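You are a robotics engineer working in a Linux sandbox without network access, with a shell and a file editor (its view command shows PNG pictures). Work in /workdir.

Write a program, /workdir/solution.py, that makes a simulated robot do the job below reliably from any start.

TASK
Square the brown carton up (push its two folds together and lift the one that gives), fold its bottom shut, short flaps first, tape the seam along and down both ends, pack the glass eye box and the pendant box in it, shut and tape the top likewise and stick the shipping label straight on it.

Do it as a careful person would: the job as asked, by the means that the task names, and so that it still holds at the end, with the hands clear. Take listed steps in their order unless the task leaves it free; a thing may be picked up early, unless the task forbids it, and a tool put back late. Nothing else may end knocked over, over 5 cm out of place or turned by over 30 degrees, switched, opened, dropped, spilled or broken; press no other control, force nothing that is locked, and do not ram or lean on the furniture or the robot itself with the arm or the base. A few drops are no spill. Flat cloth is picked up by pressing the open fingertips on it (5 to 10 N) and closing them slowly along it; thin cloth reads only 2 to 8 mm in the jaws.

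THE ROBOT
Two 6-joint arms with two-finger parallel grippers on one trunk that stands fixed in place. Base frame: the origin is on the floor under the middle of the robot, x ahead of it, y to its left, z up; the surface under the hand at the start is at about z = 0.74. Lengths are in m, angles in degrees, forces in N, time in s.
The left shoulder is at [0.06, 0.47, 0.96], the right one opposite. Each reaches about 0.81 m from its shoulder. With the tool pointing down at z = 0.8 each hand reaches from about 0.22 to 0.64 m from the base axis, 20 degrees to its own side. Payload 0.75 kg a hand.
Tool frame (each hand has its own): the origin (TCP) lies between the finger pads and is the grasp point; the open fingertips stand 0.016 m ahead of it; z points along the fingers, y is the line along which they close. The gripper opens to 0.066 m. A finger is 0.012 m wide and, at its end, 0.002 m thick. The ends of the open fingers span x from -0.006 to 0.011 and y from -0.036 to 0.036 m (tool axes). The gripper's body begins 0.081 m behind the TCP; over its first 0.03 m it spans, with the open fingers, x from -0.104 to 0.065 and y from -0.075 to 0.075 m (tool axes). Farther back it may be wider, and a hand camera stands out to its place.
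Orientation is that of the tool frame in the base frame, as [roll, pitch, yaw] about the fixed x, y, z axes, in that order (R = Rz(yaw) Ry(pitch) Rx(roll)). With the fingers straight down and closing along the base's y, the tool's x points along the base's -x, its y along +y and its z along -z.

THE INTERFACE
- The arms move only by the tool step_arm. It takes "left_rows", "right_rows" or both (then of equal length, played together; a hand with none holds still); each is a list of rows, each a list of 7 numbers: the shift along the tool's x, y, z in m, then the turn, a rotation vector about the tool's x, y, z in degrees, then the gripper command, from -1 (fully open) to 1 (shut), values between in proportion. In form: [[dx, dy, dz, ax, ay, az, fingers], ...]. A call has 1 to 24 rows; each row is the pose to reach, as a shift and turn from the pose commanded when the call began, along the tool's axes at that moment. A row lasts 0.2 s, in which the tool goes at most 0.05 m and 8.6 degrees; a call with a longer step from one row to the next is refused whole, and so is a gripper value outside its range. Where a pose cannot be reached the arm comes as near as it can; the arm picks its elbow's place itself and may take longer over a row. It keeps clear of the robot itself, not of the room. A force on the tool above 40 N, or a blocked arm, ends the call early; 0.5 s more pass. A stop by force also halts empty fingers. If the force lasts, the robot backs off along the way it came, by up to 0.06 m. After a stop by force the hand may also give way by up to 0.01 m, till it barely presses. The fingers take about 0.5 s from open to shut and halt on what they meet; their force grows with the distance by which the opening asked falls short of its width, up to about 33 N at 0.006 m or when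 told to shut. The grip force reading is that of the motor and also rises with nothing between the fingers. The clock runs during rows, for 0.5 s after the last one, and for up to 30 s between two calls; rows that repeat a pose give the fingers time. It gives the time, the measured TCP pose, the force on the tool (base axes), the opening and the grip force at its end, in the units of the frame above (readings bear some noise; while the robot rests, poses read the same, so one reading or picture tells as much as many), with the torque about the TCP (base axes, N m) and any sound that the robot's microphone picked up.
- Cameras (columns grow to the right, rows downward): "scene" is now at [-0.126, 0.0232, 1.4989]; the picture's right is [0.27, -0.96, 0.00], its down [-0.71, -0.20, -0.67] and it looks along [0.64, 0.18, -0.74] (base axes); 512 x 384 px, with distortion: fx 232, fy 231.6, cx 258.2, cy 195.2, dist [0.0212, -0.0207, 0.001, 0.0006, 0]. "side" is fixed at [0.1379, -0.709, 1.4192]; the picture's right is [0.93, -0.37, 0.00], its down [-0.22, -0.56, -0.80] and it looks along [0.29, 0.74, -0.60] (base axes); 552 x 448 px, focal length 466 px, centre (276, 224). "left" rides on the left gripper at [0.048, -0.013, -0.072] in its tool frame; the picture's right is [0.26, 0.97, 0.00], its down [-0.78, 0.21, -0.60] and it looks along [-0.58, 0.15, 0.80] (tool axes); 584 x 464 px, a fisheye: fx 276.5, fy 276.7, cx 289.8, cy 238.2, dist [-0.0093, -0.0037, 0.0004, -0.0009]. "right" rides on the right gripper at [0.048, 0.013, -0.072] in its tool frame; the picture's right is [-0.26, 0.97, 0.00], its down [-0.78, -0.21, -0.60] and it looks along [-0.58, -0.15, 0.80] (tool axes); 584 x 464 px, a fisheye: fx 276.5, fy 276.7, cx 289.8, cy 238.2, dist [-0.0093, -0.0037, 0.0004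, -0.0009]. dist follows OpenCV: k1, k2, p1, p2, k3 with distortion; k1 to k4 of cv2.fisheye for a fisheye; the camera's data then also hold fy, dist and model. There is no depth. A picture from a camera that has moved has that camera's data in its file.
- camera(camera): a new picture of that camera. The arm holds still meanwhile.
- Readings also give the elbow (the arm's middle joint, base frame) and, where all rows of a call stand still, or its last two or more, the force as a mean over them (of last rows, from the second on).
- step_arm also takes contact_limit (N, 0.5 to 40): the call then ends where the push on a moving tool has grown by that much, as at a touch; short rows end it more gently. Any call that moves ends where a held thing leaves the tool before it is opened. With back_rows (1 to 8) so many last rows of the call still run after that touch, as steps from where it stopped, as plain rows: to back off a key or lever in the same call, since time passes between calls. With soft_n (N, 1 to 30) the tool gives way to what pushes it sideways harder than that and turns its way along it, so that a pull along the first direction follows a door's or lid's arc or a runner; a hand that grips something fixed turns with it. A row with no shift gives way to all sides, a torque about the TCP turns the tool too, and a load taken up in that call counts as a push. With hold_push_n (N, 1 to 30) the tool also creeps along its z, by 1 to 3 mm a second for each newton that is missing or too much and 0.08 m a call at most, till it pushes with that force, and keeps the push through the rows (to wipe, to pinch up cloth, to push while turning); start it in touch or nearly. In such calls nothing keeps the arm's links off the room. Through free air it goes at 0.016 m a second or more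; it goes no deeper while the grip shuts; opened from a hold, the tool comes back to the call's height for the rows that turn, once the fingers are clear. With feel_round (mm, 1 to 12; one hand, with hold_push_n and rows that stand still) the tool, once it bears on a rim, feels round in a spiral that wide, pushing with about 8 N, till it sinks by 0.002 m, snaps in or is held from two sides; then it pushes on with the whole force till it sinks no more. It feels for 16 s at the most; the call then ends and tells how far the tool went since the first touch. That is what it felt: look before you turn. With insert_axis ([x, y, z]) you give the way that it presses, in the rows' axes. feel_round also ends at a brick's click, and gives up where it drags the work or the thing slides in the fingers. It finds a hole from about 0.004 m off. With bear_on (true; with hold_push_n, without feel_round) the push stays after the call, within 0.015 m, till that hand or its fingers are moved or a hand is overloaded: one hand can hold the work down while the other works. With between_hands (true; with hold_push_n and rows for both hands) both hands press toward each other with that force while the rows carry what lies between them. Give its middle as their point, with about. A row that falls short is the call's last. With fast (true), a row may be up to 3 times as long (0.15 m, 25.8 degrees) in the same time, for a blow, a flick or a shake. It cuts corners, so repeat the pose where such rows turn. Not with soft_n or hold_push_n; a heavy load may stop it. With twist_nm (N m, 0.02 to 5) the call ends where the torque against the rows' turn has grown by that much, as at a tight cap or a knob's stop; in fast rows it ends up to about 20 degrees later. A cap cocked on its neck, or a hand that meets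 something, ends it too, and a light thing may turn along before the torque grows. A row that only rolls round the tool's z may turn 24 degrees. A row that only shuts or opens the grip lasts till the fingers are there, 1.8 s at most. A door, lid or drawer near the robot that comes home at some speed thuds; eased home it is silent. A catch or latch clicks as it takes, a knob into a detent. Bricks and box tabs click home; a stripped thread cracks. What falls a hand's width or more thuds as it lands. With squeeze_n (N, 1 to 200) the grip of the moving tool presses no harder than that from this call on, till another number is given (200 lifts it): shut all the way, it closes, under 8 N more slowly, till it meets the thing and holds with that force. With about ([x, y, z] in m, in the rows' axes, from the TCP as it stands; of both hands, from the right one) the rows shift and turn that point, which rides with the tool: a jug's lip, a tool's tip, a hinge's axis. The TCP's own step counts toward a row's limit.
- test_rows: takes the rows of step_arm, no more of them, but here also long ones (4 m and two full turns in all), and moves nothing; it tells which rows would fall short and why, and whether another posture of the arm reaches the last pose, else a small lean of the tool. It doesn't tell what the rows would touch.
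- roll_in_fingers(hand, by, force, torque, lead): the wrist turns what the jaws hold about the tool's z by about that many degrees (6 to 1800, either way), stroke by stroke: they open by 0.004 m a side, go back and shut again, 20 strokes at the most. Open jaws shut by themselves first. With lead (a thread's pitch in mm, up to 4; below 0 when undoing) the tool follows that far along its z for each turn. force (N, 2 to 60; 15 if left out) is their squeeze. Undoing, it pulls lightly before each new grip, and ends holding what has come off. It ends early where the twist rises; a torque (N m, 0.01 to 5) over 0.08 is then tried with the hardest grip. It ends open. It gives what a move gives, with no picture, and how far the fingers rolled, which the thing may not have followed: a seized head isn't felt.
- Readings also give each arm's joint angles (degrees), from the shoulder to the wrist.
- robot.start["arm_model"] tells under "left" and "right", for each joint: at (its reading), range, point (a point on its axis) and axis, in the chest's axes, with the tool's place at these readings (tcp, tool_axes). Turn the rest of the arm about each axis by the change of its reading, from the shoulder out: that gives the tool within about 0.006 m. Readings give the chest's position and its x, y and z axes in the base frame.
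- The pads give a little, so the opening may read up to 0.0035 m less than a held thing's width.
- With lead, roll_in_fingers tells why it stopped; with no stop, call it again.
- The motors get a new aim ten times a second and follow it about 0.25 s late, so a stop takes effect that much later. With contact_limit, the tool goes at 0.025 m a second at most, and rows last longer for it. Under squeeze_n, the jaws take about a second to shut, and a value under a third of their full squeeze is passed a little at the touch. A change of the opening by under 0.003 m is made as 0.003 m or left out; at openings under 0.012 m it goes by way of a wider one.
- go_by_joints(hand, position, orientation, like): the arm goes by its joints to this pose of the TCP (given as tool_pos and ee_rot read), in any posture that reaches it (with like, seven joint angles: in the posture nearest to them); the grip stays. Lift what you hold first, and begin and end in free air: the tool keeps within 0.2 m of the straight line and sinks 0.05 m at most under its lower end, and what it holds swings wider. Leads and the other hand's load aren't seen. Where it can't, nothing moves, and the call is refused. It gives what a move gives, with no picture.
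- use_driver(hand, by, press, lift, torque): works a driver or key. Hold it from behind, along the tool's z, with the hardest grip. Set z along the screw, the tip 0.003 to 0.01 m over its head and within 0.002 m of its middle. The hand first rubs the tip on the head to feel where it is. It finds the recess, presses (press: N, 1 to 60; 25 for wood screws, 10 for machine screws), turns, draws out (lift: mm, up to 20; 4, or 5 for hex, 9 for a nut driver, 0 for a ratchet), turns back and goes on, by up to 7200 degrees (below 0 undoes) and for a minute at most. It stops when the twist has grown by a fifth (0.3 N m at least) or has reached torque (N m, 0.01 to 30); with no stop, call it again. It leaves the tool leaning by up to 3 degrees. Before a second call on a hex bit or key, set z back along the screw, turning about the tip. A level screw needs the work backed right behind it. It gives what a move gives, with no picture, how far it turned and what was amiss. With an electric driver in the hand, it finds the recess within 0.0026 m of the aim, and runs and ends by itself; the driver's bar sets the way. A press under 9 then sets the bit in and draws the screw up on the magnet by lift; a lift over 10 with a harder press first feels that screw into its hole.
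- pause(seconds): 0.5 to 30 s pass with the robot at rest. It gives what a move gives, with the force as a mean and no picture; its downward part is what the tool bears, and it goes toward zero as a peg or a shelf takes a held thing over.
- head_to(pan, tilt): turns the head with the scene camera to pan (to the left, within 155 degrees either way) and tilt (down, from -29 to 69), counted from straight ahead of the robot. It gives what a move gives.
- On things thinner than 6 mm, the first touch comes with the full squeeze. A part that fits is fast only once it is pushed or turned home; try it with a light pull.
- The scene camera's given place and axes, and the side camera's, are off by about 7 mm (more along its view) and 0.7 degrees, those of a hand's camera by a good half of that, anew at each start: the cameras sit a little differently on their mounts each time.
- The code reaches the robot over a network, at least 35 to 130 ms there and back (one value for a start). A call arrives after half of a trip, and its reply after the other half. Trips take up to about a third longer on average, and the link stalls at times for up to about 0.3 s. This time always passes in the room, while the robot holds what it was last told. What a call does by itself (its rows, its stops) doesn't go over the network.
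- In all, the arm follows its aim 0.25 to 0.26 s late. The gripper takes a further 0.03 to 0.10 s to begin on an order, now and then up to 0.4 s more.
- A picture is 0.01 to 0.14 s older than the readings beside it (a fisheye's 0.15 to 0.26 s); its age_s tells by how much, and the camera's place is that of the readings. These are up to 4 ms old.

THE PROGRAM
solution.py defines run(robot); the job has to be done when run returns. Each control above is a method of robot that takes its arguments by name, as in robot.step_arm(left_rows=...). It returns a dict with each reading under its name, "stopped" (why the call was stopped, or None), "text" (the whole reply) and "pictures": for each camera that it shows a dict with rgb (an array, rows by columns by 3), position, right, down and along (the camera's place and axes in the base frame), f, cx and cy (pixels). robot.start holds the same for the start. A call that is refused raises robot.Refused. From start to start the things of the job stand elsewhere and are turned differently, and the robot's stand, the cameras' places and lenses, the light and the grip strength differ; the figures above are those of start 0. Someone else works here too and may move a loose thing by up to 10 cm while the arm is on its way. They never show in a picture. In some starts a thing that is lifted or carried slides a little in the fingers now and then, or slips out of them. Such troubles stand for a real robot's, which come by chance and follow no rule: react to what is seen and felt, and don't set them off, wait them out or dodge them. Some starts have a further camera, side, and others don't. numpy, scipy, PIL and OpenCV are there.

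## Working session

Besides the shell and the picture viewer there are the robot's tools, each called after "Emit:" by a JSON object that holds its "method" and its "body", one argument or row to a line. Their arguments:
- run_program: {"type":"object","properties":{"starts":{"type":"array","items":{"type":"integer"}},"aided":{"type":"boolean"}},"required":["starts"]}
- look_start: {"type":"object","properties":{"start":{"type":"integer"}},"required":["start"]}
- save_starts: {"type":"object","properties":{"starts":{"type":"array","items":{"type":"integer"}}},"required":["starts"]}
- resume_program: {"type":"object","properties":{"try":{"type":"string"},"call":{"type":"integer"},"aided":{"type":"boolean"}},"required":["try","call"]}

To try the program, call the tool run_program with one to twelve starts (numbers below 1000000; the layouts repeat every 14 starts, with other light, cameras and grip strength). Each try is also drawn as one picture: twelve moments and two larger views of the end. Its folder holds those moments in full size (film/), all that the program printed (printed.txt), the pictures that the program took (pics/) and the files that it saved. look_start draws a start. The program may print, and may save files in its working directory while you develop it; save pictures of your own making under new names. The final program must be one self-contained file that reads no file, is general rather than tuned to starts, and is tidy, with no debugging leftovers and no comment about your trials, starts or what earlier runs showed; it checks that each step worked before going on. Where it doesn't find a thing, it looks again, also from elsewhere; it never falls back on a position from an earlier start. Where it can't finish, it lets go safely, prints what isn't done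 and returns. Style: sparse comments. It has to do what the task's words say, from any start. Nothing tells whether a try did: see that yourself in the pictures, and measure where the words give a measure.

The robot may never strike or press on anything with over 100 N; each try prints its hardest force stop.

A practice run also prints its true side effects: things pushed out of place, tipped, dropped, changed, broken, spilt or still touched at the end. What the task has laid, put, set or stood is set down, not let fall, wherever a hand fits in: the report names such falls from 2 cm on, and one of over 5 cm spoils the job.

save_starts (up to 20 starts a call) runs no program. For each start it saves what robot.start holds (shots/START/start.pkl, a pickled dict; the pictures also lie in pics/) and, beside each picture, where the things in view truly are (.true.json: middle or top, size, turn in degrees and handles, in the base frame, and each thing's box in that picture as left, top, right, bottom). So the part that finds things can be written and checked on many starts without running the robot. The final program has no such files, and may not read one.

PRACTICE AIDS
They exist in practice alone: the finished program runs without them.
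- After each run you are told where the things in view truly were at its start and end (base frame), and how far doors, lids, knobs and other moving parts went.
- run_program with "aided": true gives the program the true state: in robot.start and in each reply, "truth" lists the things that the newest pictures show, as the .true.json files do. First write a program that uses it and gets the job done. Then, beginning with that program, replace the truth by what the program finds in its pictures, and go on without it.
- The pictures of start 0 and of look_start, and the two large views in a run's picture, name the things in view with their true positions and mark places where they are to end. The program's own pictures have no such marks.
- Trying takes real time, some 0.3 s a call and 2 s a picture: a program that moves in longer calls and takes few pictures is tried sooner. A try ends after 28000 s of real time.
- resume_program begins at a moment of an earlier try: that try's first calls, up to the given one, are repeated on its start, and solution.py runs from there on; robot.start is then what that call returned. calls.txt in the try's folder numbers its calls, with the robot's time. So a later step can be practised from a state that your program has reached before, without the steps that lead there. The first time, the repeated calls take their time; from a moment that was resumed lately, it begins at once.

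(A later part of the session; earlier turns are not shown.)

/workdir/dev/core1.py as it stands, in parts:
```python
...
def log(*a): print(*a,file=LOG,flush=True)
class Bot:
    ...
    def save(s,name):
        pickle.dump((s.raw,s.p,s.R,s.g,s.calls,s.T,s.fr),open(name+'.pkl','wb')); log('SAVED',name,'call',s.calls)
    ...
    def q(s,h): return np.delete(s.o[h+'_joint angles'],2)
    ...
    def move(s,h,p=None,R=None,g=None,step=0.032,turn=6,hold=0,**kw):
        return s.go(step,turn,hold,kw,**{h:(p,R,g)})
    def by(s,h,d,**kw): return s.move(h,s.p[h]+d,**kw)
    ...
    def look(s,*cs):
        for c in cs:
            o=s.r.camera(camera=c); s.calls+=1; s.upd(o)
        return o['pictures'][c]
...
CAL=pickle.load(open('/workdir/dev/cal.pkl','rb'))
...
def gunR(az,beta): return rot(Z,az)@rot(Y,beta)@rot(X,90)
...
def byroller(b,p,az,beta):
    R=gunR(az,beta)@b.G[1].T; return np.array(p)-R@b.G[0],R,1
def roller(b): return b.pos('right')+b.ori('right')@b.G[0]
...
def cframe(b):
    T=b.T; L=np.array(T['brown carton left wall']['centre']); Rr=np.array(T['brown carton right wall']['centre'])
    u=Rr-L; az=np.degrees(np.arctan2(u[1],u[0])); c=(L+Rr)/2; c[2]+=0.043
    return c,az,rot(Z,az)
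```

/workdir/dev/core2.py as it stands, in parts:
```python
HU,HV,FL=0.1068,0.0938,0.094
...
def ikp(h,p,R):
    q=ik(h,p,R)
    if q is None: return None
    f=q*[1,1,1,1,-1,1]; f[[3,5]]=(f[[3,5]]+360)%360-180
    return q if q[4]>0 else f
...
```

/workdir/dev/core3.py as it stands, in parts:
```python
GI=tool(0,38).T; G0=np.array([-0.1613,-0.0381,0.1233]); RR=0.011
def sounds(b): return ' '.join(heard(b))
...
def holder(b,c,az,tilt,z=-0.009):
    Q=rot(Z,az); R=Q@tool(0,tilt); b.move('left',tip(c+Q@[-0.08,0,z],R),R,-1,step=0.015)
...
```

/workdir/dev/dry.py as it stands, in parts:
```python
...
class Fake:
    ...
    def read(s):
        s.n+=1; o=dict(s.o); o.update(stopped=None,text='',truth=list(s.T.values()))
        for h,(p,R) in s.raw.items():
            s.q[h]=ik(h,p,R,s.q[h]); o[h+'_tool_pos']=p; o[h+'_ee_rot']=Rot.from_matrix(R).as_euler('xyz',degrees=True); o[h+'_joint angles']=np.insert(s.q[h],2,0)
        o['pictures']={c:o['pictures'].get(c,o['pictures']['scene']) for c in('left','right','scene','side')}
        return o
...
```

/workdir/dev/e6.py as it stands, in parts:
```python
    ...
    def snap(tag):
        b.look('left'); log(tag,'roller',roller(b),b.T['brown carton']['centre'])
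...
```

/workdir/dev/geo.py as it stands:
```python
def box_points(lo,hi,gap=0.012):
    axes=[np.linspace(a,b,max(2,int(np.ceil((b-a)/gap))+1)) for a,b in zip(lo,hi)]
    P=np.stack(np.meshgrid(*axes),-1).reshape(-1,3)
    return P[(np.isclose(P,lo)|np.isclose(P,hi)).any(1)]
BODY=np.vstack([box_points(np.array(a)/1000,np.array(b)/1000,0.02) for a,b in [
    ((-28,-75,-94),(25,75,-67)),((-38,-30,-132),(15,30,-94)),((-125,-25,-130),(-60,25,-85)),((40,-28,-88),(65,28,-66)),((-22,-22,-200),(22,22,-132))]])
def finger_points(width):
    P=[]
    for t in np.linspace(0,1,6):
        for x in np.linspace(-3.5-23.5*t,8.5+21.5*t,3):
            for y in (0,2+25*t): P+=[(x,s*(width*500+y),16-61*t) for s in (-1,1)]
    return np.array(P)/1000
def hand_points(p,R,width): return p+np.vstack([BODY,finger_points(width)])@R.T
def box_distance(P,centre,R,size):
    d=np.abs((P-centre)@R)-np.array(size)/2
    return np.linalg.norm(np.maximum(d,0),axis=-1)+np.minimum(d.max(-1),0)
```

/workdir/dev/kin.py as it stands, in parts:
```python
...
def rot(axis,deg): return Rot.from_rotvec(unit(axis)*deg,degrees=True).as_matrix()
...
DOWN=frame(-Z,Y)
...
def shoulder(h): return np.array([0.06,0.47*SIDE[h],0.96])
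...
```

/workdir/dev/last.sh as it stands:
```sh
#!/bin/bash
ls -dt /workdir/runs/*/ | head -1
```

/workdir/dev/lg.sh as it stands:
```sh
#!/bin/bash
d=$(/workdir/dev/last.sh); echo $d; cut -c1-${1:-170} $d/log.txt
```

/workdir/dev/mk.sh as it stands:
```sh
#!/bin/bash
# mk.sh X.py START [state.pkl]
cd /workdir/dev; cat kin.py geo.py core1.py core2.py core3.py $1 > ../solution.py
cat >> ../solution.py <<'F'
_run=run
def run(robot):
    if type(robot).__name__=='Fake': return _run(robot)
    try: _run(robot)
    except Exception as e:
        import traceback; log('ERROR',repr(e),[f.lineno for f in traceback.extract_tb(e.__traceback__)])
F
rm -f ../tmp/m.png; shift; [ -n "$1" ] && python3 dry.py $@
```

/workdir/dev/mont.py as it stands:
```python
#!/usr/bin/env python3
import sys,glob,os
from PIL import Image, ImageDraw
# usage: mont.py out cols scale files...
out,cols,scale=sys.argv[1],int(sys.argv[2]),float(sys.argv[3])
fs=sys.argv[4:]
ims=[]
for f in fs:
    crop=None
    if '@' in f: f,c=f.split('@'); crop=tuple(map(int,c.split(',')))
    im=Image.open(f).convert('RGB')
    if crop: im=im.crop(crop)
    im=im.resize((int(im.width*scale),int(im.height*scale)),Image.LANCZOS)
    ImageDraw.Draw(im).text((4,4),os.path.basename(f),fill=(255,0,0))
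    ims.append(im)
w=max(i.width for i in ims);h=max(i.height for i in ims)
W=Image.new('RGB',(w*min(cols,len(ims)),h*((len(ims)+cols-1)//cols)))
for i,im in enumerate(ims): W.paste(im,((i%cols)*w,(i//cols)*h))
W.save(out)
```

```bash
cd /workdir; cat > dev/l2.sh <<'E'
#!/bin/bash
/workdir/dev/lg.sh ${1:-130} | grep -vE "^    \[" | sed 's/lb=.*fb/fb/;s/rb=.*//'
E
chmod +x dev/l2.sh; dev/l2.sh
```

```text
/workdir/runs/048_start1/
194 349 l [0.401 0.017 0.965] e [ 4  7 -2] [0 1 1] F [-5  6 -2] w 66.1
195 350 l [0.401 0.017 0.926] e [ 9  7 10] [-1  0  1] F [ 2 -1 16] w 65.7
196 352 r [ 0.394 -0.251  1.153] e [-5  2  9] [ 1 -2  0] F [-2 -2 -6] w 21.7
197 354 r [ 0.394 -0.226  1.055] e [ 0  0 11] [ 0 -2 -1] F [ 0 -1 -2] w 21.7
198 355 r [ 0.394 -0.186  1.055] e [ 6 -9  9] [-3 -2  0] F [-2 -8 -6] w 22.0
TRUTH 199 press 0.026 ([0.311, -0.066, 0.876], -90.0, 90) fb=90 kb=90 
   roller [112.   0. -60.]
200 357 r [ 0.394 -0.188  1.093] e [ 4 -6  2] [-3 -2  0] F [ 1 -2 -7] w 22.0
201 358 r [ 0.394 -0.226  1.093] e [0 3 6] [ 0 -2 -1] F [ 2  4 -3] w 21.7
202 359 r [ 0.394 -0.226  1.055] e [ 0  0 11] [ 1 -2  0] F [ 0  1 -3] w 21.7
203 361 r [ 0.394 -0.178  1.055] e [  7 -10   9] [-3 -2  0] F [-2 -8 -5] w 22.4
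TRUTH 204 press 0.034 ([0.311, -0.066, 0.876], -90.0, 90) fb=90 kb=90 
   roller [106.   2. -60.]
205 362 r [ 0.394 -0.188  1.093] e [ 3 -2  3] [-3 -2  0] F [ 2 -1 -8] w 22.4
206 363 r [ 0.394 -0.226  1.093] e [-1  2  6] [ 0 -2 -1] F [ 3  4 -4] w 22.0
207 364 r [ 0.394 -0.226  1.055] e [ 0  1 11] [ 0 -2 -1] F [ 0  0 -2] w 21.7
208 366 r [ 0.394 -0.17   1.055] e [  7 -11   8] [-3 -2  0] F [ 0 -7 -4] w 22.8
TRUTH 209 press 0.042 ([0.31, -0.066, 0.876], -90.0, 90) fb=90 kb=90 
   roller [ 99.   2. -61.]
210 368 r [ 0.394 -0.188  1.093] e [1 0 2] [-2 -2  0] F [ 0 -1 -6] w 22.8
211 369 r [ 0.394 -0.226  1.093] e [0 3 6] [ 0 -2 -1] F [ 2  4 -4] w 22.0
212 370 r [ 0.394 -0.226  1.055] e [ 1  0 10] [ 1 -2  0] F [ 0 -1 -2] w 22.0
213 372 r [ 0.394 -0.162  1.055] e [  9 -12   7] [-4 -2  0] F [-2 -8 -5] w 23.2
TRUTH 214 press 0.05 ([0.31, -0.066, 0.876], -90.0, 90) fb=90 kb=90 
   roller [ 93.   3. -62.]
215 374 r [ 0.394 -0.188  1.093] e [1 0 2] [-2 -2  0] F [ 0 -1 -7] w 22.8
216 375 r [ 0.394 -0.226  1.093] e [0 2 6] [ 0 -2 -1] F [ 2  4 -4] w 22.0
217 376 r [ 0.394 -0.226  1.055] e [ 0  0 11] [ 0 -2 -1] F [-1  0 -2] w 22.0
218 378 r [ 0.394 -0.152  1.055] e [ 11 -16   9] [-4 -2 -1] F [ -3 -10  -2] w 23.6
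TRUTH 219 press 0.06 ([0.311, -0.066, 0.877], -90.0, 90) fb=90 kb=90 
   roller [ 88.   4. -61.]
220 380 r [ 0.394 -0.188  1.093] e [2 0 4] [-2 -2  0] F [ 3  3 -4] w 22.8
221 381 r [ 0.394 -0.226  1.093] e [0 3 5] [ 0 -2 -1] F [ 2  3 -3] w 21.7
222 384 r [ 0.394 -0.187  1.119] e [ 1  0 26] [ 1 -4 -1] F [ 0  1 12] w 21.7 heard: rip, rip
TRUTH 223 over ([0.31, -0.066, 0.876], -90.0, 90) fb=90 kb=90 
   roller [88.  4. 23.]
224 386 l [0.401 0.027 0.926] e [ 9  7 11] [-1  0  1] F [ 3 -2  6] w 66.1
225 388 r [ 0.394 -0.104  1.119] e [ 3 -4 26] [ 1 -4 -1] F [-2 -4  7] w 21.7 heard: rip, rip
226 390 l [0.401 0.047 0.956] e [ 4  6 -6] [0 1 1] F [ 4 -4 -1] w 66.1
227 391 l [0.401 0.187 0.976] e [ 3  5 -5] [0 1 1] F [ 5 -2  0] w 66.1
228 393 r [ 0.394 -0.062  1.113] e [ 3 -1 24] [ 2 -4 -2] F [0 0 5] w 21.7 heard: rip, rip
TRUTH 229 top ([0.307, -0.066, 0.876], -90.0, 90) fb=90 kb=90 
   roller [-68.   9.  23.]
230 394 r [ 0.394 -0.087  1.103] e [ 2 -1 21] [ 3 -3 -2] F [2 2 6] w 22.0
231 395 r [ 0.394 -0.105  1.093] e [ 2  0 20] [ 3 -3 -2] F [2 2 4] w 22.0
232 396 r [ 0.394 -0.121  1.081] e [ 2  0 17] [ 3 -2 -2] F [1 3 4] w 22.0
233 397 r [ 0.394 -0.136  1.067] e [ 2  1 16] [ 2 -2 -2] F [2 2 2] w 22.0
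234 398 r [ 0.394 -0.136  1.107] e [1 1 1] [-2 -2  0] F [ 0  1 -7] w 21.7
235 400 r [ 0.394 -0.041  1.172] e [-7  4  6] [ 0 -2  0] F [-3 -4 -7] w 21.7
TRUTH 236 away ([0.305, -0.066, 0.876], -90.0, 90) fb=90 kb=90 
   roller [-63.  -7.  56.]
SAVED piece call 236
237 403 r [ 0.394 -0.3    1.172] e [-4  2  7] [ 0 -2  0] F [ 2  2 -1] w 21.7 heard: snap
238 408 r [ 0.459 -0.379  1.094] e [-2  1 11] [ 0 -2  0] F [-3 -1 -6] w 21.7
239 410 r [ 0.47  -0.397  1.08 ] e [-2  0 11] [ 0 -1  0] F [-3 -1 -5] w 21.7
240 412 r [ 0.51  -0.397  0.835] e [ 9  3 18] [ 0 -2  0] F [0 0 0] w 22.0
241 414 r [ 0.52  -0.397  0.765] e [12  2 19] [ 0 -2  0] F [-4 -1  0] w 21.7
242 415 r [ 0.51  -0.399  0.75 ] e [15  2 20] [ 0 -2  0] F [ 0 -2  1] w 22.0
243 416 r [ 0.505 -0.399  0.746] e [16  2 20] [ 0 -3  0] F [2 1 1] w 21.7
244 416 r [ 0.504 -0.399  0.745] e [17  2 21] [ 1 -3  0] F [0 0 2] w 21.7
245 418 r [ 0.504 -0.399  0.745] e [16  2 20] [ 0 -3  0] F [0 0 0] w 52.8
246 419 r [ 0.504 -0.399  0.875] e [ 8  0 14] [ 0 -2  0] F [ 0  1 -2] w 52.8
TRUTH 247 gun ([0.305, -0.066, 0.876], -90.0, 90) fb=90 kb=90 
    {'name': 'red tape gun', 'centre': [0.589, -0.38, 0.769], 'size': [0.307, 0.125, 0.058], 'yaw': -2.0, 'tilt': 0, 'foot_top_z':
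SAVED gunback call 247
TRUTH 248 t0 ([0.305, -0.066, 0.876], -90.0, 90) fb=90 kb=90 
249 423 l [0.4   0.07  0.949] e [ 3  6 -1] [0 1 1] F [-4  3  0] w 66.1
249 423 r [ 0.4   -0.196  0.949] e [ 7  1 11] [ 0 -2  0] F [ 1  0 -3] w 65.7
250 424 l [0.4   0.068 0.909] e [3 7 0] [0 1 1] F [ 0 -1  2] w 66.1
250 424 r [ 0.4   -0.194  0.909] e [ 8  1 15] [ 0 -3  0] F [1 0 1] w 65.7
251 425 l [0.4   0.051 0.909] e [ 3  8 -2] [0 1 1] F [-4  5 -1] w 66.1
251 425 r [ 0.4   -0.177  0.909] e [ 9 -2 15] [ 0 -3  0] F [-3 -2  0] w 65.7
252 429 l [0.285 0.027 0.909] e [3 7 0] [0 1 1] F [-1  3  0] w 66.1
252 429 r [ 0.464 -0.113  0.909] e [11  0 16] [ 0 -3 -1] F [-7 -4 -1] w 65.7
253 430 l [0.271 0.037 0.909] e [ 4  5 -3] [1 1 1] F [ 2 -4 -1] w 66.1
253 430 r [ 0.477 -0.123  0.909] e [11  0 16] [ 0 -2 -1] F [-6 -4 -1] w 65.7
254 431 l [0.27  0.039 0.949] e [ 4  6 -5] [1 1 0] F [-1  0 -3] w 66.1
254 431 r [ 0.479 -0.125  0.949] e [ 9  1 16] [ 0 -2 -1] F [-4 -2  0] w 65.7
TRUTH 255 t1 ([0.349, -0.068, 0.876], -46.0, 90) fb=90 kb=90 
ERROR RuntimeError('limit left [0.4879 0.0796 0.9491] None') [315, 311, 304, 293, 119, 88]
```

```bash
cd /workdir; for r in 038 039 042; do echo == $r; sed -n '/^def run/,/^_run/p' runs/${r}_start1/solution.py | grep -v "^_run" | cut -c1-230; cut -c1-130 runs/${r}_start1/log.txt | grep -E "heard|roller"; done
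```

```text
== 038
def run(robot):
    b=Bot(robot,CAL[1],'/workdir/runs/037_start1/mid.pkl'); c,az,Q=cframe(b)
    Gi=tool(0,38).T; b.G=(np.array([-0.1613,-0.0381,0.1233]),Gi); r=0.011
    P=lambda u,z:c+Q@[u,-0.005,z]
    def st(tag):
        cc,_,QQ=see(b,tag); log('   roller',(QQ.T@(roller(b)-cc)*1000).round())
    for be in (75,50):
        b.by('right',[0,0,0.03]); b.move('right',*byroller(b,P(0.095,0.02),az,be))
        b.play({'right':rollpath(b,[(P(0.095,0.02),az,be),(P(0.095,-0.007),az,be),(P(0.04,-0.007),az,be)],0.005)}); st('top')
    b.by('right',[0,0,0.03]); b.move('right',*byroller(b,P(HU+0.04,0.03),az,100)); b.move('right',*byroller(b,P(HU+0.03,-0.07),az,105))
    b.move('right',*byroller(b,P(HU+r-0.016,-0.07),az,105),step=0.005); st('press')
    b.play({'right':rollpath(b,[(P(HU+r-0.016,-0.07),az,105),(P(HU+r-0.016,-0.015),az,105)],0.005)}); st('up')
    arc=[(P(HU-0.005-0.003*t,-0.015+0.005*t),az,105-20*t) for t in (0,1)]
    b.play({'right':rollpath(b,arc+[(P(HU-0.02,-0.007),az,70),(P(0.02,-0.007),az,70)],0.005)}); st('over'); b.save('mid')
def run(robot):
    if type(robot).__name__=='Fake': return _run(robot)
    try: _run(robot)
    except Exception as e:
        import traceback; log('ERROR',repr(e),[f.lineno for f in traceback.extract_tb(e.__traceback__)])
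162 314 r [ 0.402 -0.093  1.118] e [ 3 -3 22] [-1 -4  0] F [-1 -4  5] w 21.7 heard: rip, rip, rip
   roller [47. 11. 16.]
== 039
def run(robot):
    b=Bot(robot,CAL[1],'/workdir/runs/037_start1/mid.pkl'); c,az,Q=cframe(b)
    Gi=tool(0,38).T; b.G=(np.array([-0.1613,-0.0381,0.1233]),Gi); r=0.011
    P=lambda u,z:c+Q@[u,-0.007,z]
    def st(tag):
        cc,_,QQ=see(b,tag); log('   roller',(QQ.T@(roller(b)-cc)*1000).round())
    def roll(*pts,step=0.005): b.play({'right':rollpath(b,[(P(u,z),az,be) for u,z,be in pts],step)})
    b.by('right',[0,0,0.03]); b.move('right',*byroller(b,P(HU+0.04,0.03),az,95)); b.move('right',*byroller(b,P(HU+0.03,-0.07),az,95))
    b.move('right',*byroller(b,P(HU+r-0.012,-0.07),az,95),step=0.005); st('press')
    roll((HU-0.001,-0.07,95),(HU-0.001,-0.045,95)); st('up')
    roll((HU-0.001,-0.045,95),(HU-0.008,-0.045,95));  roll((HU-0.008,-0.045,95),(HU-0.008,-0.02,95)); st('up')
    roll((HU-0.008,-0.02,95),(HU-0.010,-0.008,88),(HU-0.02,-0.005,80),(0.04,-0.005,80)); st('over'); b.save('mid')
    roll((0.04,-0.005,80),(0.04,0.03,80),(0.01,0.03,80)); st('lifted')
    roll((0.01,0.03,80),(0.0,0.0,100)); st('tilt')
    for be in (115,125,135):
        roll((0,0,be-10),(0,0,be)); st('tilt')
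def run(robot):
    if type(robot).__name__=='Fake': return _run(robot)
    try: _run(robot)
    except Exception as e:
        import traceback; log('ERROR',repr(e),[f.lineno for f in traceback.extract_tb(e.__traceback__)])
   roller [118.   4. -62.]
   roller [117.   2. -44.]
   roller [116.   2. -21.]
170 323 r [ 0.4   -0.111  1.121] e [ 0 -1 18] [-1 -3  0] F [-1 -4  0] w 23.2 heard: rip, rip
   roller [45.  4. 13.]
172 327 r [ 0.4   -0.081  1.156] e [-4  4  7] [ 0 -2 -1] F [-2 -5 -7] w 21.7 heard: rip
   roller [ 7. -5. 38.]
   roller [-3.  1. 16.]
176 331 r [ 0.399 -0.189  1.087] e [ 1  0 13] [ 1 -2 -1] F [3 2 1] w 21.7 heard: snap, rip
   roller [-3.  1. 16.]
   roller [-3.  1. 16.]
   roller [-4.  5. 32.]
== 042
def run(robot):
    b=Bot(robot,CAL[1],'/workdir/runs/037_start1/mid.pkl'); c,az,Q=cframe(b)
    Gi=tool(0,38).T; b.G=(np.array([-0.1613,-0.0381,0.1233]),Gi); r=0.011
    P=lambda u,z:c+Q@[u,-0.007,z]
    def st(tag):
        cc,_,QQ=see(b,tag); log('   roller',(QQ.T@(roller(b)-cc)*1000).round())
        if b.o['right_width']<0.01: raise RuntimeError('lost')
    def roll(*pts,step=0.005):
        b.move('right',*byroller(b,P(*pts[0][:2]),az,pts[0][2]),step=0.01); b.play({'right':rollpath(b,[(P(u,z),az,be) for u,z,be in pts],step)})
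    b.by('left',[0,0,-0.003])
    b.by('right',[0,0,0.02]); roll((0.10,0.02,85),(0.10,-0.007,85),(0.0,-0.007,85)); st('half')
    b.by('left',[0,0.03,0.03]); b.by('left',[0,0.12,0.02]); st('free')
    R=tool(-50,30); b.move('left',aim('left',P(-HU-0.02,0),R,0.27),R)
    roll((0,-0.007,85),(-0.095,-0.005,95),step=0.008); st('end'); b.look('left'); b.save('end')
    roll((-0.095,-0.005,95),(-0.112,0.005,95),(-0.135,0.004,100)); st('out'); b.look('left')
    roll((-0.135,0.004,100),(-0.16,0.002,101)); st('out'); b.look('left')
    for be in (109,117,125):
        roll((-0.16,0.002,be-8),(-0.16,0.002,be)); h=heard(b); st('cut'); 
        if h and 'snap' in h[0]: break
    b.look('left'); b.by('right',[0,-0.03,0.06]); b.by('right',[0,-0.2,0.0]); st('away'); b.look('left','side'); b.save('cut')
def run(robot):
    if type(robot).__name__=='Fake': return _run(robot)
    try: _run(robot)
    except Exception as e:
        import traceback; log('ERROR',repr(e),[f.lineno for f in traceback.extract_tb(e.__traceback__)])
163 318 r [ 0.4   -0.099  1.118] e [ 2 -1 21] [ 1 -4 -1] F [-2 -4  4] w 21.7 heard: rip, rip, rip
164 319 r [ 0.4   -0.089  1.118] e [ 2 -2 21] [ 1 -4 -1] F [-2 -4  3] w 21.7 heard: rip
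   roller [-1.  8. 15.]
   roller [-3.  8. 15.]
171 328 r [ 0.401 -0.029  1.113] e [ 1 -1 19] [ 1 -3 -1] F [ 0 -4  2] w 21.7 heard: rip, rip
   roller [-94.  11.  15.]
   roller [-132.    2.    2.]
   roller [-156.    6.    5.]
   roller [-156.    5.   -5.]
186 339 r [ 0.4   -0.035  1.085] e [ 1  3 -1] [-2 -2  0] F [ 3  7 -4] w 21.7 heard: snap
   roller [-154.    5.   -4.]
   roller [-0.  2. 71.]
```

```bash
cd /workdir; ls runs/048_start1/pics | grep png | tail -12 | tr '\n' ' '; python3 - <<'E'
from PIL import Image
im=Image.open('/workdir/runs/048_start1/film.png'); print(im.size)
w,h=im.size; im.crop((0,int(h*0.55),w,h)).save('/workdir/tmp/m.png')
E
```

```text
234_side.png 240_scene.png 245_scene.png 250_scene.png 255_scene.png 260_scene.png 264_scene.png 270_scene.png 277_scene.png 288_scene.png 289_scene.png 296_scene.png (1280, 1000)
```

View /workdir/tmp/m.png

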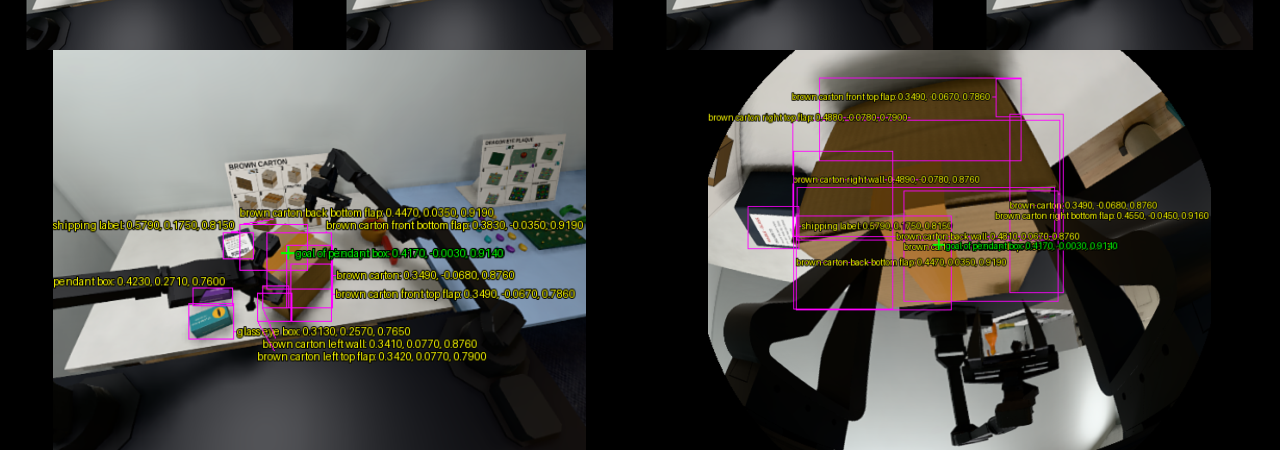

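```bash
cd /workdir
cat > dev/e28.py <<'E'
def run(robot):
    b=Bot(robot,CAL[1],'/workdir/runs/046_start1/cut.pkl'); c,az,Q=cframe(b); b.G=(G0,GI)
    holder(b,c,az,10,0.03); holder(b,c,az,10); be=88
    P=lambda u,z:c+Q@[u,-0.009,z]
    def to(u,z,be=88,**k): b.move('right',*byroller(b,P(u,z),az,be),**k)
    def view(t): to(HU+0.075,-0.05); b.look('side'); log('VIEW',t)
    to(HU+0.05,0.03); to(HU+0.025,-0.068); to(HU+RR-0.03,-0.068,step=0.008); to(HU+RR-0.03,-0.06,step=0.004); view('static')
    to(HU+RR+0.025,-0.068); to(HU+RR-0.022,-0.068,step=0.048); view('tap')
    to(HU+RR+0.025,-0.025); to(HU+RR-0.022,-0.025,step=0.048); view('tap2')
    to(HU+0.03,0.02); to(HU-0.015,0.02); to(HU-0.015,-0.002,step=0.008); b.look('side'); holder(b,c,az,45,-0.006); to(0.01,-0.002,step=0.012)
    b.by('left',Q@[-0.02,0,0.03]); b.by('left',Q@[-0.14,0,0.02]); to(-0.1,-0.002,98,step=0.012,turn=1.5); to(-0.115,0.006,100); to(-0.145,0.006,102)
    for z in (-0.005,-0.015,-0.025,-0.035):
        to(-0.145,z,105); log('roller',Q.T@(roller(b)-c))
        if 'snap' in sounds(b): break
    to(-0.145,0.06,100); b.by('right',[0,-0.3,0]); b.look('side'); b.by('right',[0.1,-0.15,0]); b.look('side')
E
dev/mk.sh e28.py 1 046_start1/cut.pkl
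```

```text
226 0 r [ 0.395 -0.293  1.172] e [-1 -1  0] [0 0 0] F [0 0 0] w 66.1 
DRY FAIL RuntimeError('limit right [ 0.4947 -0.4434  1.1723] [  -0.5219  -13.8272   98.1898   10.396    43.7793 -180.4381]') [324, 321] <FrameSummary file <string>, line 88 in play>
```

```bash
cd /workdir; sed -i "s/b.by('right',\[0,-0.3,0\]); b.look('side'); b.by('right',\[0.1,-0.15,0\]); b.look('side')/b.by('right',[0,-0.02,0.02]); b.look('side')/" dev/e28.py; dev/mk.sh e28.py 1 046_start1/cut.pkl
```

```text
dry ok
```

Emit:
{"method": "resume_program", "body": {
  "try": "046_start1",
  "call": 193,
  "aided": true
}}

```text
start 1: the program ran to its end; ended at 381 s after 31 calls; force stops 0; side effects: parcel gun is still touched; picture: runs/049_start1/film.png
truly, at the start (base frame, m): brown carton middle [0.39, -0.009, 0.742], turned -88.0 degrees; glass eye box middle [0.313, 0.257, 0.765], turned 107.0 degrees; brown carton inside top [0.352, -0.01, 0.836], turned -88.0 degrees; pendant box middle [0.423, 0.271, 0.76], turned -88.0 degrees; shipping label middle [0.579, 0.175, 0.815], turned -74.0 degrees; brown carton left bottom flap middle [0.303, 0.001, 0.749], turned to 0.0 degrees (shut 90.0, open 0.0); brown carton front bottom flap middle [0.299, -0.012, 0.742], turned to 0.0 degrees (shut 90.0, open 0.0); brown carton left wall middle [0.389, 0.004, 0.749], turned to 2.0 degrees (shut 90.0, open 0.0); brown carton back bottom flap middle [0.306, -0.197, 0.752], turned to 0.0 degrees (shut 90.0, open 0.0); brown carton back wall middle [0.396, -0.193, 0.752], turned to 178.0 degrees (shut 90.0, open 0.0); brown carton left top flap middle [0.475, 0.007, 0.749], turned to 0.0 degrees (shut 90.0, open 0.0); brown carton front top flap middle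 [0.48, -0.005, 0.742], turned to 0.0 degrees (shut 90.0, open 0.0); brown carton back top flap middle [0.486, -0.19, 0.752], turned to 0.0 degrees (shut 90.0, open 0.0); label feeder middle [0.604, 0.182, 0.777], turned -74.0 degrees
truly, at the end (base frame, m): brown carton middle [0.307, -0.066, 0.876], turned -90.0 degrees; glass eye box middle [0.313, 0.257, 0.765], turned 107.0 degrees; brown carton inside top [0.402, -0.066, 0.914], turned -90.0 degrees; pendant box middle [0.423, 0.271, 0.76], turned -88.0 degrees; shipping label middle [0.579, 0.175, 0.815], turned -74.0 degrees; red tape gun middle [0.387, -0.007, 1.125], turned 89.0 degrees; brown carton left wall middle [0.402, 0.044, 0.876], turned to 91.9 degrees (shut 90.0, open 0.0); brown carton left bottom flap middle [0.403, -0.003, 0.916], turned to 90.0 degrees (shut 90.0, open 0.0); brown carton left top flap middle [0.402, 0.043, 0.79], turned to 0.6 degrees (shut 90.0, open 0.0); brown carton back bottom flap middle [0.449, -0.06, 0.919], turned to 90.2 degrees (shut 90.0, open 0.0); brown carton front bottom flap middle [0.354, -0.066, 0.919], turned to 90.2 degrees (shut 90.0, open 0.0); label feeder middle [0.604, 0.182, 0.777], turned -74.0 degrees; brown carton back wall middle [0.496, -0.06, 0.876], turned to 88.1 degrees (shut 90.0, open 0.0); brown carton right bottom flap middle [0.4, -0.123, 0.916], turned to 90.0 degrees (shut 90.0, open 0.0); brown carton front top flap middle [0.307, -0.066, 0.786], turned to -0.6 degrees (shut 90.0, open 0.0)
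truly, parts that move: brown carton left bottom flap turns from 90 (shut) to 0 (open) degrees: 0 at the start, 0 to 90 on the way, 90 at the end; brown carton front bottom flap turns from 90 (shut) to 0 (open) degrees: 0 at the start, 0 to 90.3 on the way, 90.2 at the end; brown carton left wall turns from 90 (shut) to 0 (open) degrees: 2 at the start, 2 to 92 on the way, 91.9 at the end; brown carton back bottom flap turns from 90 (shut) to 0 (open) degrees: 0 at the start, 0 to 90.3 on the way, 90.2 at the end; brown carton back wall turns from 90 (shut) to 0 (open) degrees: 178 at the start, 88 to 178 on the way, 88.1 at the end; brown carton left top flap turns from 90 (shut) to 0 (open) degrees: 0 at the start, 0 to 0.6 on the way, 0.6 at the end; brown carton front top flap turns from 90 (shut) to 0 (open) degrees: 0 at the start, -2.6 to 0 on the way, -0.6 at the end; brown carton back top flap turns from 90 (shut) to 0 (open) degrees: 0 at the start, 0 to 3.6 on the way, 3.6 at the end
```

```bash
cd /workdir; dev/l2.sh | grep -v " l \["; f=$(ls runs/049_start1/pics/*side.png | tail -6); echo $f; python3 dev/mont.py tmp/m.png 3 2.2 $(for x in $f; do echo $x@180,110,400,290; done)
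```

```text
/workdir/runs/049_start1/
196 352 r [ 0.394 -0.251  1.153] e [-6  2  9] [ 1 -2  0] F [-2 -2 -6] w 21.7
197 354 r [ 0.394 -0.226  1.055] e [ 0  0 11] [ 0 -2 -1] F [ 0 -1 -2] w 21.7
198 355 r [ 0.394 -0.182  1.055] e [ 6 -9  8] [-3 -2  0] F [-2 -8 -5] w 22.4
199 357 r [ 0.394 -0.182  1.063] e [ 5 -8  6] [-3 -2  0] F [ 0 -4 -7] w 22.0
200 358 r [ 0.394 -0.276  1.073] e [0 1 7] [ 0 -2 -1] F [ 2  2 -4] w 21.7
VIEW static
202 359 r [ 0.394 -0.237  1.055] e [ 0  0 10] [ 0 -2  0] F [-2 -3 -5] w 21.7
203 360 r [ 0.394 -0.19   1.055] e [ 4 -7  8] [-2 -2  0] F [-1 -7 -6] w 22.0
204 361 r [ 0.394 -0.276  1.073] e [1 2 7] [ 0 -2 -1] F [ 3  3 -4] w 21.7
VIEW tap
206 362 r [ 0.394 -0.237  1.098] e [-3  1 10] [ 0 -2  0] F [-1 -3 -6] w 21.7
207 363 r [ 0.394 -0.19   1.098] e [ 2 -6  7] [-3 -2  0] F [-2 -7 -5] w 22.0
208 364 r [ 0.394 -0.276  1.073] e [0 2 7] [ 0 -2 -1] F [ 2  2 -2] w 21.7
VIEW tap2
210 365 r [ 0.394 -0.231  1.143] e [-4  1 10] [ 0 -2 -1] F [-2 -2 -6] w 21.7
211 366 r [ 0.394 -0.186  1.143] e [-5  2  9] [ 0 -2  0] F [-2 -3 -6] w 21.7
212 368 r [ 0.394 -0.186  1.121] e [ 0  2 17] [ 0 -3  0] F [1 1 6] w 21.7 heard: rip
215 372 (l [0.401 0.027 0.926] e [ 7  5 11] [-1  0  1] F [ 2 -2  6] w 66.1 heard: rip, rip
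215 372 r [ 0.394 -0.104  1.121] e [ 0  0 17] [ 1 -3 -1] F [-2 -4  0] w 21.7 heard: rip, rip
218 376 r [ 0.394 -0.029  1.113] e [ 1  0 16] [ 1 -3 -1] F [-2 -5  0] w 21.7 heard: rip, rip
219 377 r [ 0.394 -0.021  1.118] e [-3  4  6] [-1 -2  0] F [-3 -5 -7] w 21.7
220 378 r [0.394 0.003 1.116] e [-2  3  4] [-1 -2  0] F [-2 -6 -6] w 21.7
221 379 r [ 0.394 -0.007  1.1  ] e [ 0  5 -3] [-2 -1  0] F [ 3  7 -3] w 21.7 heard: snap
roller [-0.1443 -0.004  -0.0106]
222 380 r [0.394 0.009 1.172] e [-4  4  5] [-1 -2  0] F [-3 -7 -8] w 21.7
223 381 r [ 0.394 -0.011  1.192] e [-5  8 -1] [-2 -2  0] F [5 8 1] w 21.7
runs/049_start1/pics/234_side.png runs/049_start1/pics/242_side.png runs/049_start1/pics/246_side.png runs/049_start1/pics/251_side.png runs/049_start1/pics/255_side.png runs/049_start1/pics/266_side.png
```

View /workdir/tmp/m.png

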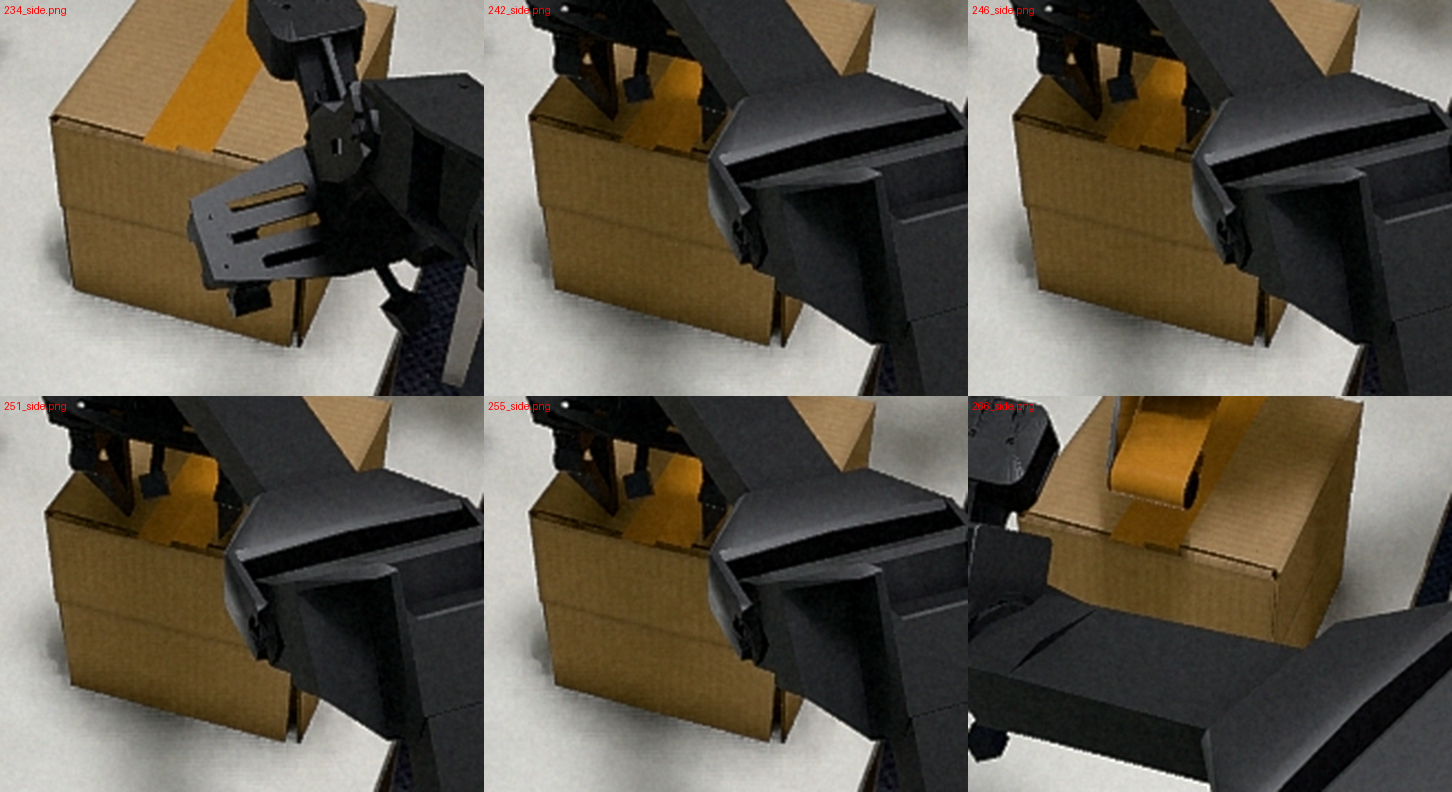

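```bash
cd /workdir
cat dev/e24.py | cut -c1-220; cat > tmp/s4.py <<'E'
import os; os.chdir('/workdir/tmp/dry')
exec(''.join(open('/workdir/dev/'+f).read() for f in ('kin.py','geo.py','core1.py','core2.py','core3.py')))
def pose(p,az,be):
    R=gunR(az,be)@GI.T; return p-R@G0,R
for rim in (0.919,0.833):
  for cx,cy in ((0.39,-0.085),(0.39,-0.03),(0.44,-0.06),(0.35,-0.06)):
    for A in (-105,-90,-78):
        c=np.array([cx,cy,rim]); Q=rot(Z,A); out=[]
        for u,z,be in [(0.118,-0.055,165),(0.118,0,160),(0.11,0.015,145),(0.10,0.015,130),(0.09,0.011,115),(0.08,0.011,100),(-0.1,0.011,95),(-0.145,-0.01,108)]:
            p,R=pose(c+Q@[u,0,z],A,be); q=ikp('right',p,R); d=np.linalg.norm(p-0.1997*R[:,2]-shoulder('right'))
            out.append('      --        ' if q is None else f'{d*100:2.0f} {q[3]:4.0f}{q[4]:4.0f}{q[5]:5.0f}')
        print(cx,f'{cy:6.3f}',f'{A:4d}','|'.join(out))
E
python3 tmp/s4.py
```

```text
def run(robot):
    b=Bot(robot,CAL[1],'/workdir/runs/037_start1/mid.pkl'); c,az,Q=cframe(b)
    Gi=tool(0,38).T; b.G=(np.array([-0.1613,-0.0381,0.1233]),Gi); r=0.011; fake=type(robot).__name__=='Fake'
    P=lambda u,z:c+Q@[u,-0.007,z]
    def st(tag):
        cc,_,QQ=see(b,tag); log('   roller',(QQ.T@(roller(b)-cc)*1000).round(),b.q('right'))
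        if b.o['right_width']<0.01: raise RuntimeError('lost')
    def roll(*pts,step=0.005):
        b.move('right',*byroller(b,P(*pts[0][:2]),az,pts[0][2]),step=0.01); b.play({'right':rollpath(b,[(P(u,z),az,be) for u,z,be in pts],step)})
    b.by('left',[0,0,-0.003])
    b.by('right',[0,0,0.03]); b.move('right',*byroller(b,P(HU+0.05,0.03),az,98)); be=155; st('a')
    b.by('right',[0,-0.06,0.0]); jgo(b,right=byroller(b,P(HU+0.06,0.0),az,be)); st('b')
    R=Q@tool(0,58); b.move('left',tip(c+Q@[0.03,0,-0.012],R),R,step=0.012); st('slid')
    for d in (0.02,0.03,0.042):
        U=HU+r-d; b.move('right',*byroller(b,P(HU+0.03,-0.06),az,be))
        roll((U,-0.06,be),(U,-0.025,be)); h=heard(b); st(f'up {be} {d}')
        if h: break
        b.move('right',*byroller(b,P(HU+0.03,-0.03),az,be))
    b.by('right',[0,-0.03,0.01]); st('off'); b.look('side')
0.39 -0.085 -105  8  154 111   64| 8  155  50   86|16  -90   9  -26|24  -58  36  -62|32  -54  55  -74|41  -52  71  -87|57  -51  88 -100|53  -53  72  -79
0.39 -0.085  -90 19  124  80   80|19  119  63   98|22  102  35  121|27   42  16  180|33  -29  30 -114|39  -44  51 -107|54  -48  73 -105|50  -50  57  -87
0.39 -0.085  -78 29  111  74   95|28  105  66  107|29   93  48  121|32   69  32  143|35   16  25 -168|40  -27  38 -133|51  -44  61 -112|47  -45  45  -97
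0.39 -0.030 -105 10 -163 104   85| 9 -156  53   63|18  -96  31   -9|27  -67  45  -47|36  -57  60  -68|44  -52  75  -84|      --        |58  -51  79  -85
0.39 -0.030  -90 18  142  81   78|18  138  57   92|22  123  22  109|28  -17  10 -114|35  -42  34  -97|43  -47  56 -102|58  -47  81 -110|54  -49  62  -90
0.39 -0.030  -78 28  122  72   92|27  116  60  104|29  102  39  119|33   65  21  153|37   -6  23 -143|43  -34  42 -123|56  -43  67 -115|51  -44  50  -98
0.44 -0.060 -105 13  169  93   76|13  170  53   78|19 -138  13   23|27  -63  29  -58|36  -54  49  -77|44  -51  67  -91|      --        |57  -50  73  -88
0.44 -0.060  -90 23  133  74   85|23  128  58   98|26  112  30  115|31   44  12  179|37  -28  27 -115|43  -41  49 -111|58  -45  75 -113|54  -46  57  -95
0.44 -0.060  -78 33  116  70   99|32  109  61  110|34   96  43  122|36   69  28  146|40   15  24 -167|44  -24  38 -136|55  -40  62 -120|51  -40  45 -105
0.35 -0.060 -105  6 -154 132  100| 5 -143  43   51|15  -79  40  -25|24  -64  54  -49|33  -57  66  -66|41  -53  78  -81|58  -52  94  -98|54  -53  77  -77
0.35 -0.060  -90 15  130  86   72|14  125  62   95|19  104  27  125|25   -4  14 -128|32  -42  38  -97|39  -48  58  -99|55  -49  78 -102|50  -52  62  -83
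0.35 -0.060  -78 24  115  76   88|24  110  65  103|26   97  44  121|29   64  25  152|34   -4  25 -145|39  -36  43 -120|52  -46  66 -108|48  -48  50  -91
0.39 -0.085 -105 15  149 128   54| 8  160 109   63|10 -165  37   52|18  -93  30  -21|26  -68  46  -53|35  -58  62  -72|54  -52  78  -86|50  -58  63  -66
0.39 -0.085  -90 23  126  90   65|19  127  77   75|18  130  48   85|21  134  15   86|27  -61  16  -79|34  -56  40  -89|50  -53  63  -92|46  -60  48  -71
0.39 -0.085  -78 31  114  79   82|28  112  71   90|27  110  52   96|27  102  30  105|30   48   9  158|34  -43  24 -114|47  -52  50  -98|43  -60  35  -78
0.39 -0.030 -105 16 -160 124   92|10 -161 100   82|13 -134  46   39|21  -91  40  -15|30  -68  51  -48|39  -57  66  -70|58  -51  86  -93|55  -55  69  -71
0.39 -0.030  -90 22  142  95   67|18  145  78   74|18  152  42   75|23 -165  12   34|30  -70  24  -66|37  -57  45  -85|55  -51  69  -96|51  -56  53  -76
0.39 -0.030  -78 30  125  79   80|27  124  69   87|27  122  46   92|28  116  21   98|32  -22   6 -126|38  -49  30 -104|52  -50  56 -101|48  -56  40  -82
0.44 -0.060 -105 18  168 114   71|13  172  91   72|15 -166  41   54|22 -106  26  -11|30  -70  40  -54|39  -58  58  -76|58  -51  80  -95|54  -55  63  -74
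0.44 -0.060  -90 26  135  85   74|23  135  72   80|23  137  43   84|26  145  14   77|31  -63  14  -79|38  -55  38  -93|54  -50  63  -99|50  -55  47  -80
0.44 -0.060  -78 35  119  75   89|33  116  66   95|31  112  48   99|32  103  27  107|35   43   9  164|39  -39  24 -120|51  -48  50 -106|48  -53  34  -88
0.35 -0.060 -105 14 -149 141  107| 6 -150 125   98| 9 -120  47   29|18  -82  47  -21|27  -66  57  -47|36  -57  69  -67|55  -52  83  -84|51  -57  69  -64
0.35 -0.060  -90 19  129  98   57|15  133  84   68|14  141  45   80|19 -173   9   40|26  -67  26  -67|34  -58  48  -82|51  -53  68  -89|47  -59  53  -69
0.35 -0.060  -78 27  118  83   75|24  117  73   83|23  117  51   91|24  110  24  101|28  -15   6 -134|34  -51  31 -101|48  -53  56  -94|44  -61  41  -74
```

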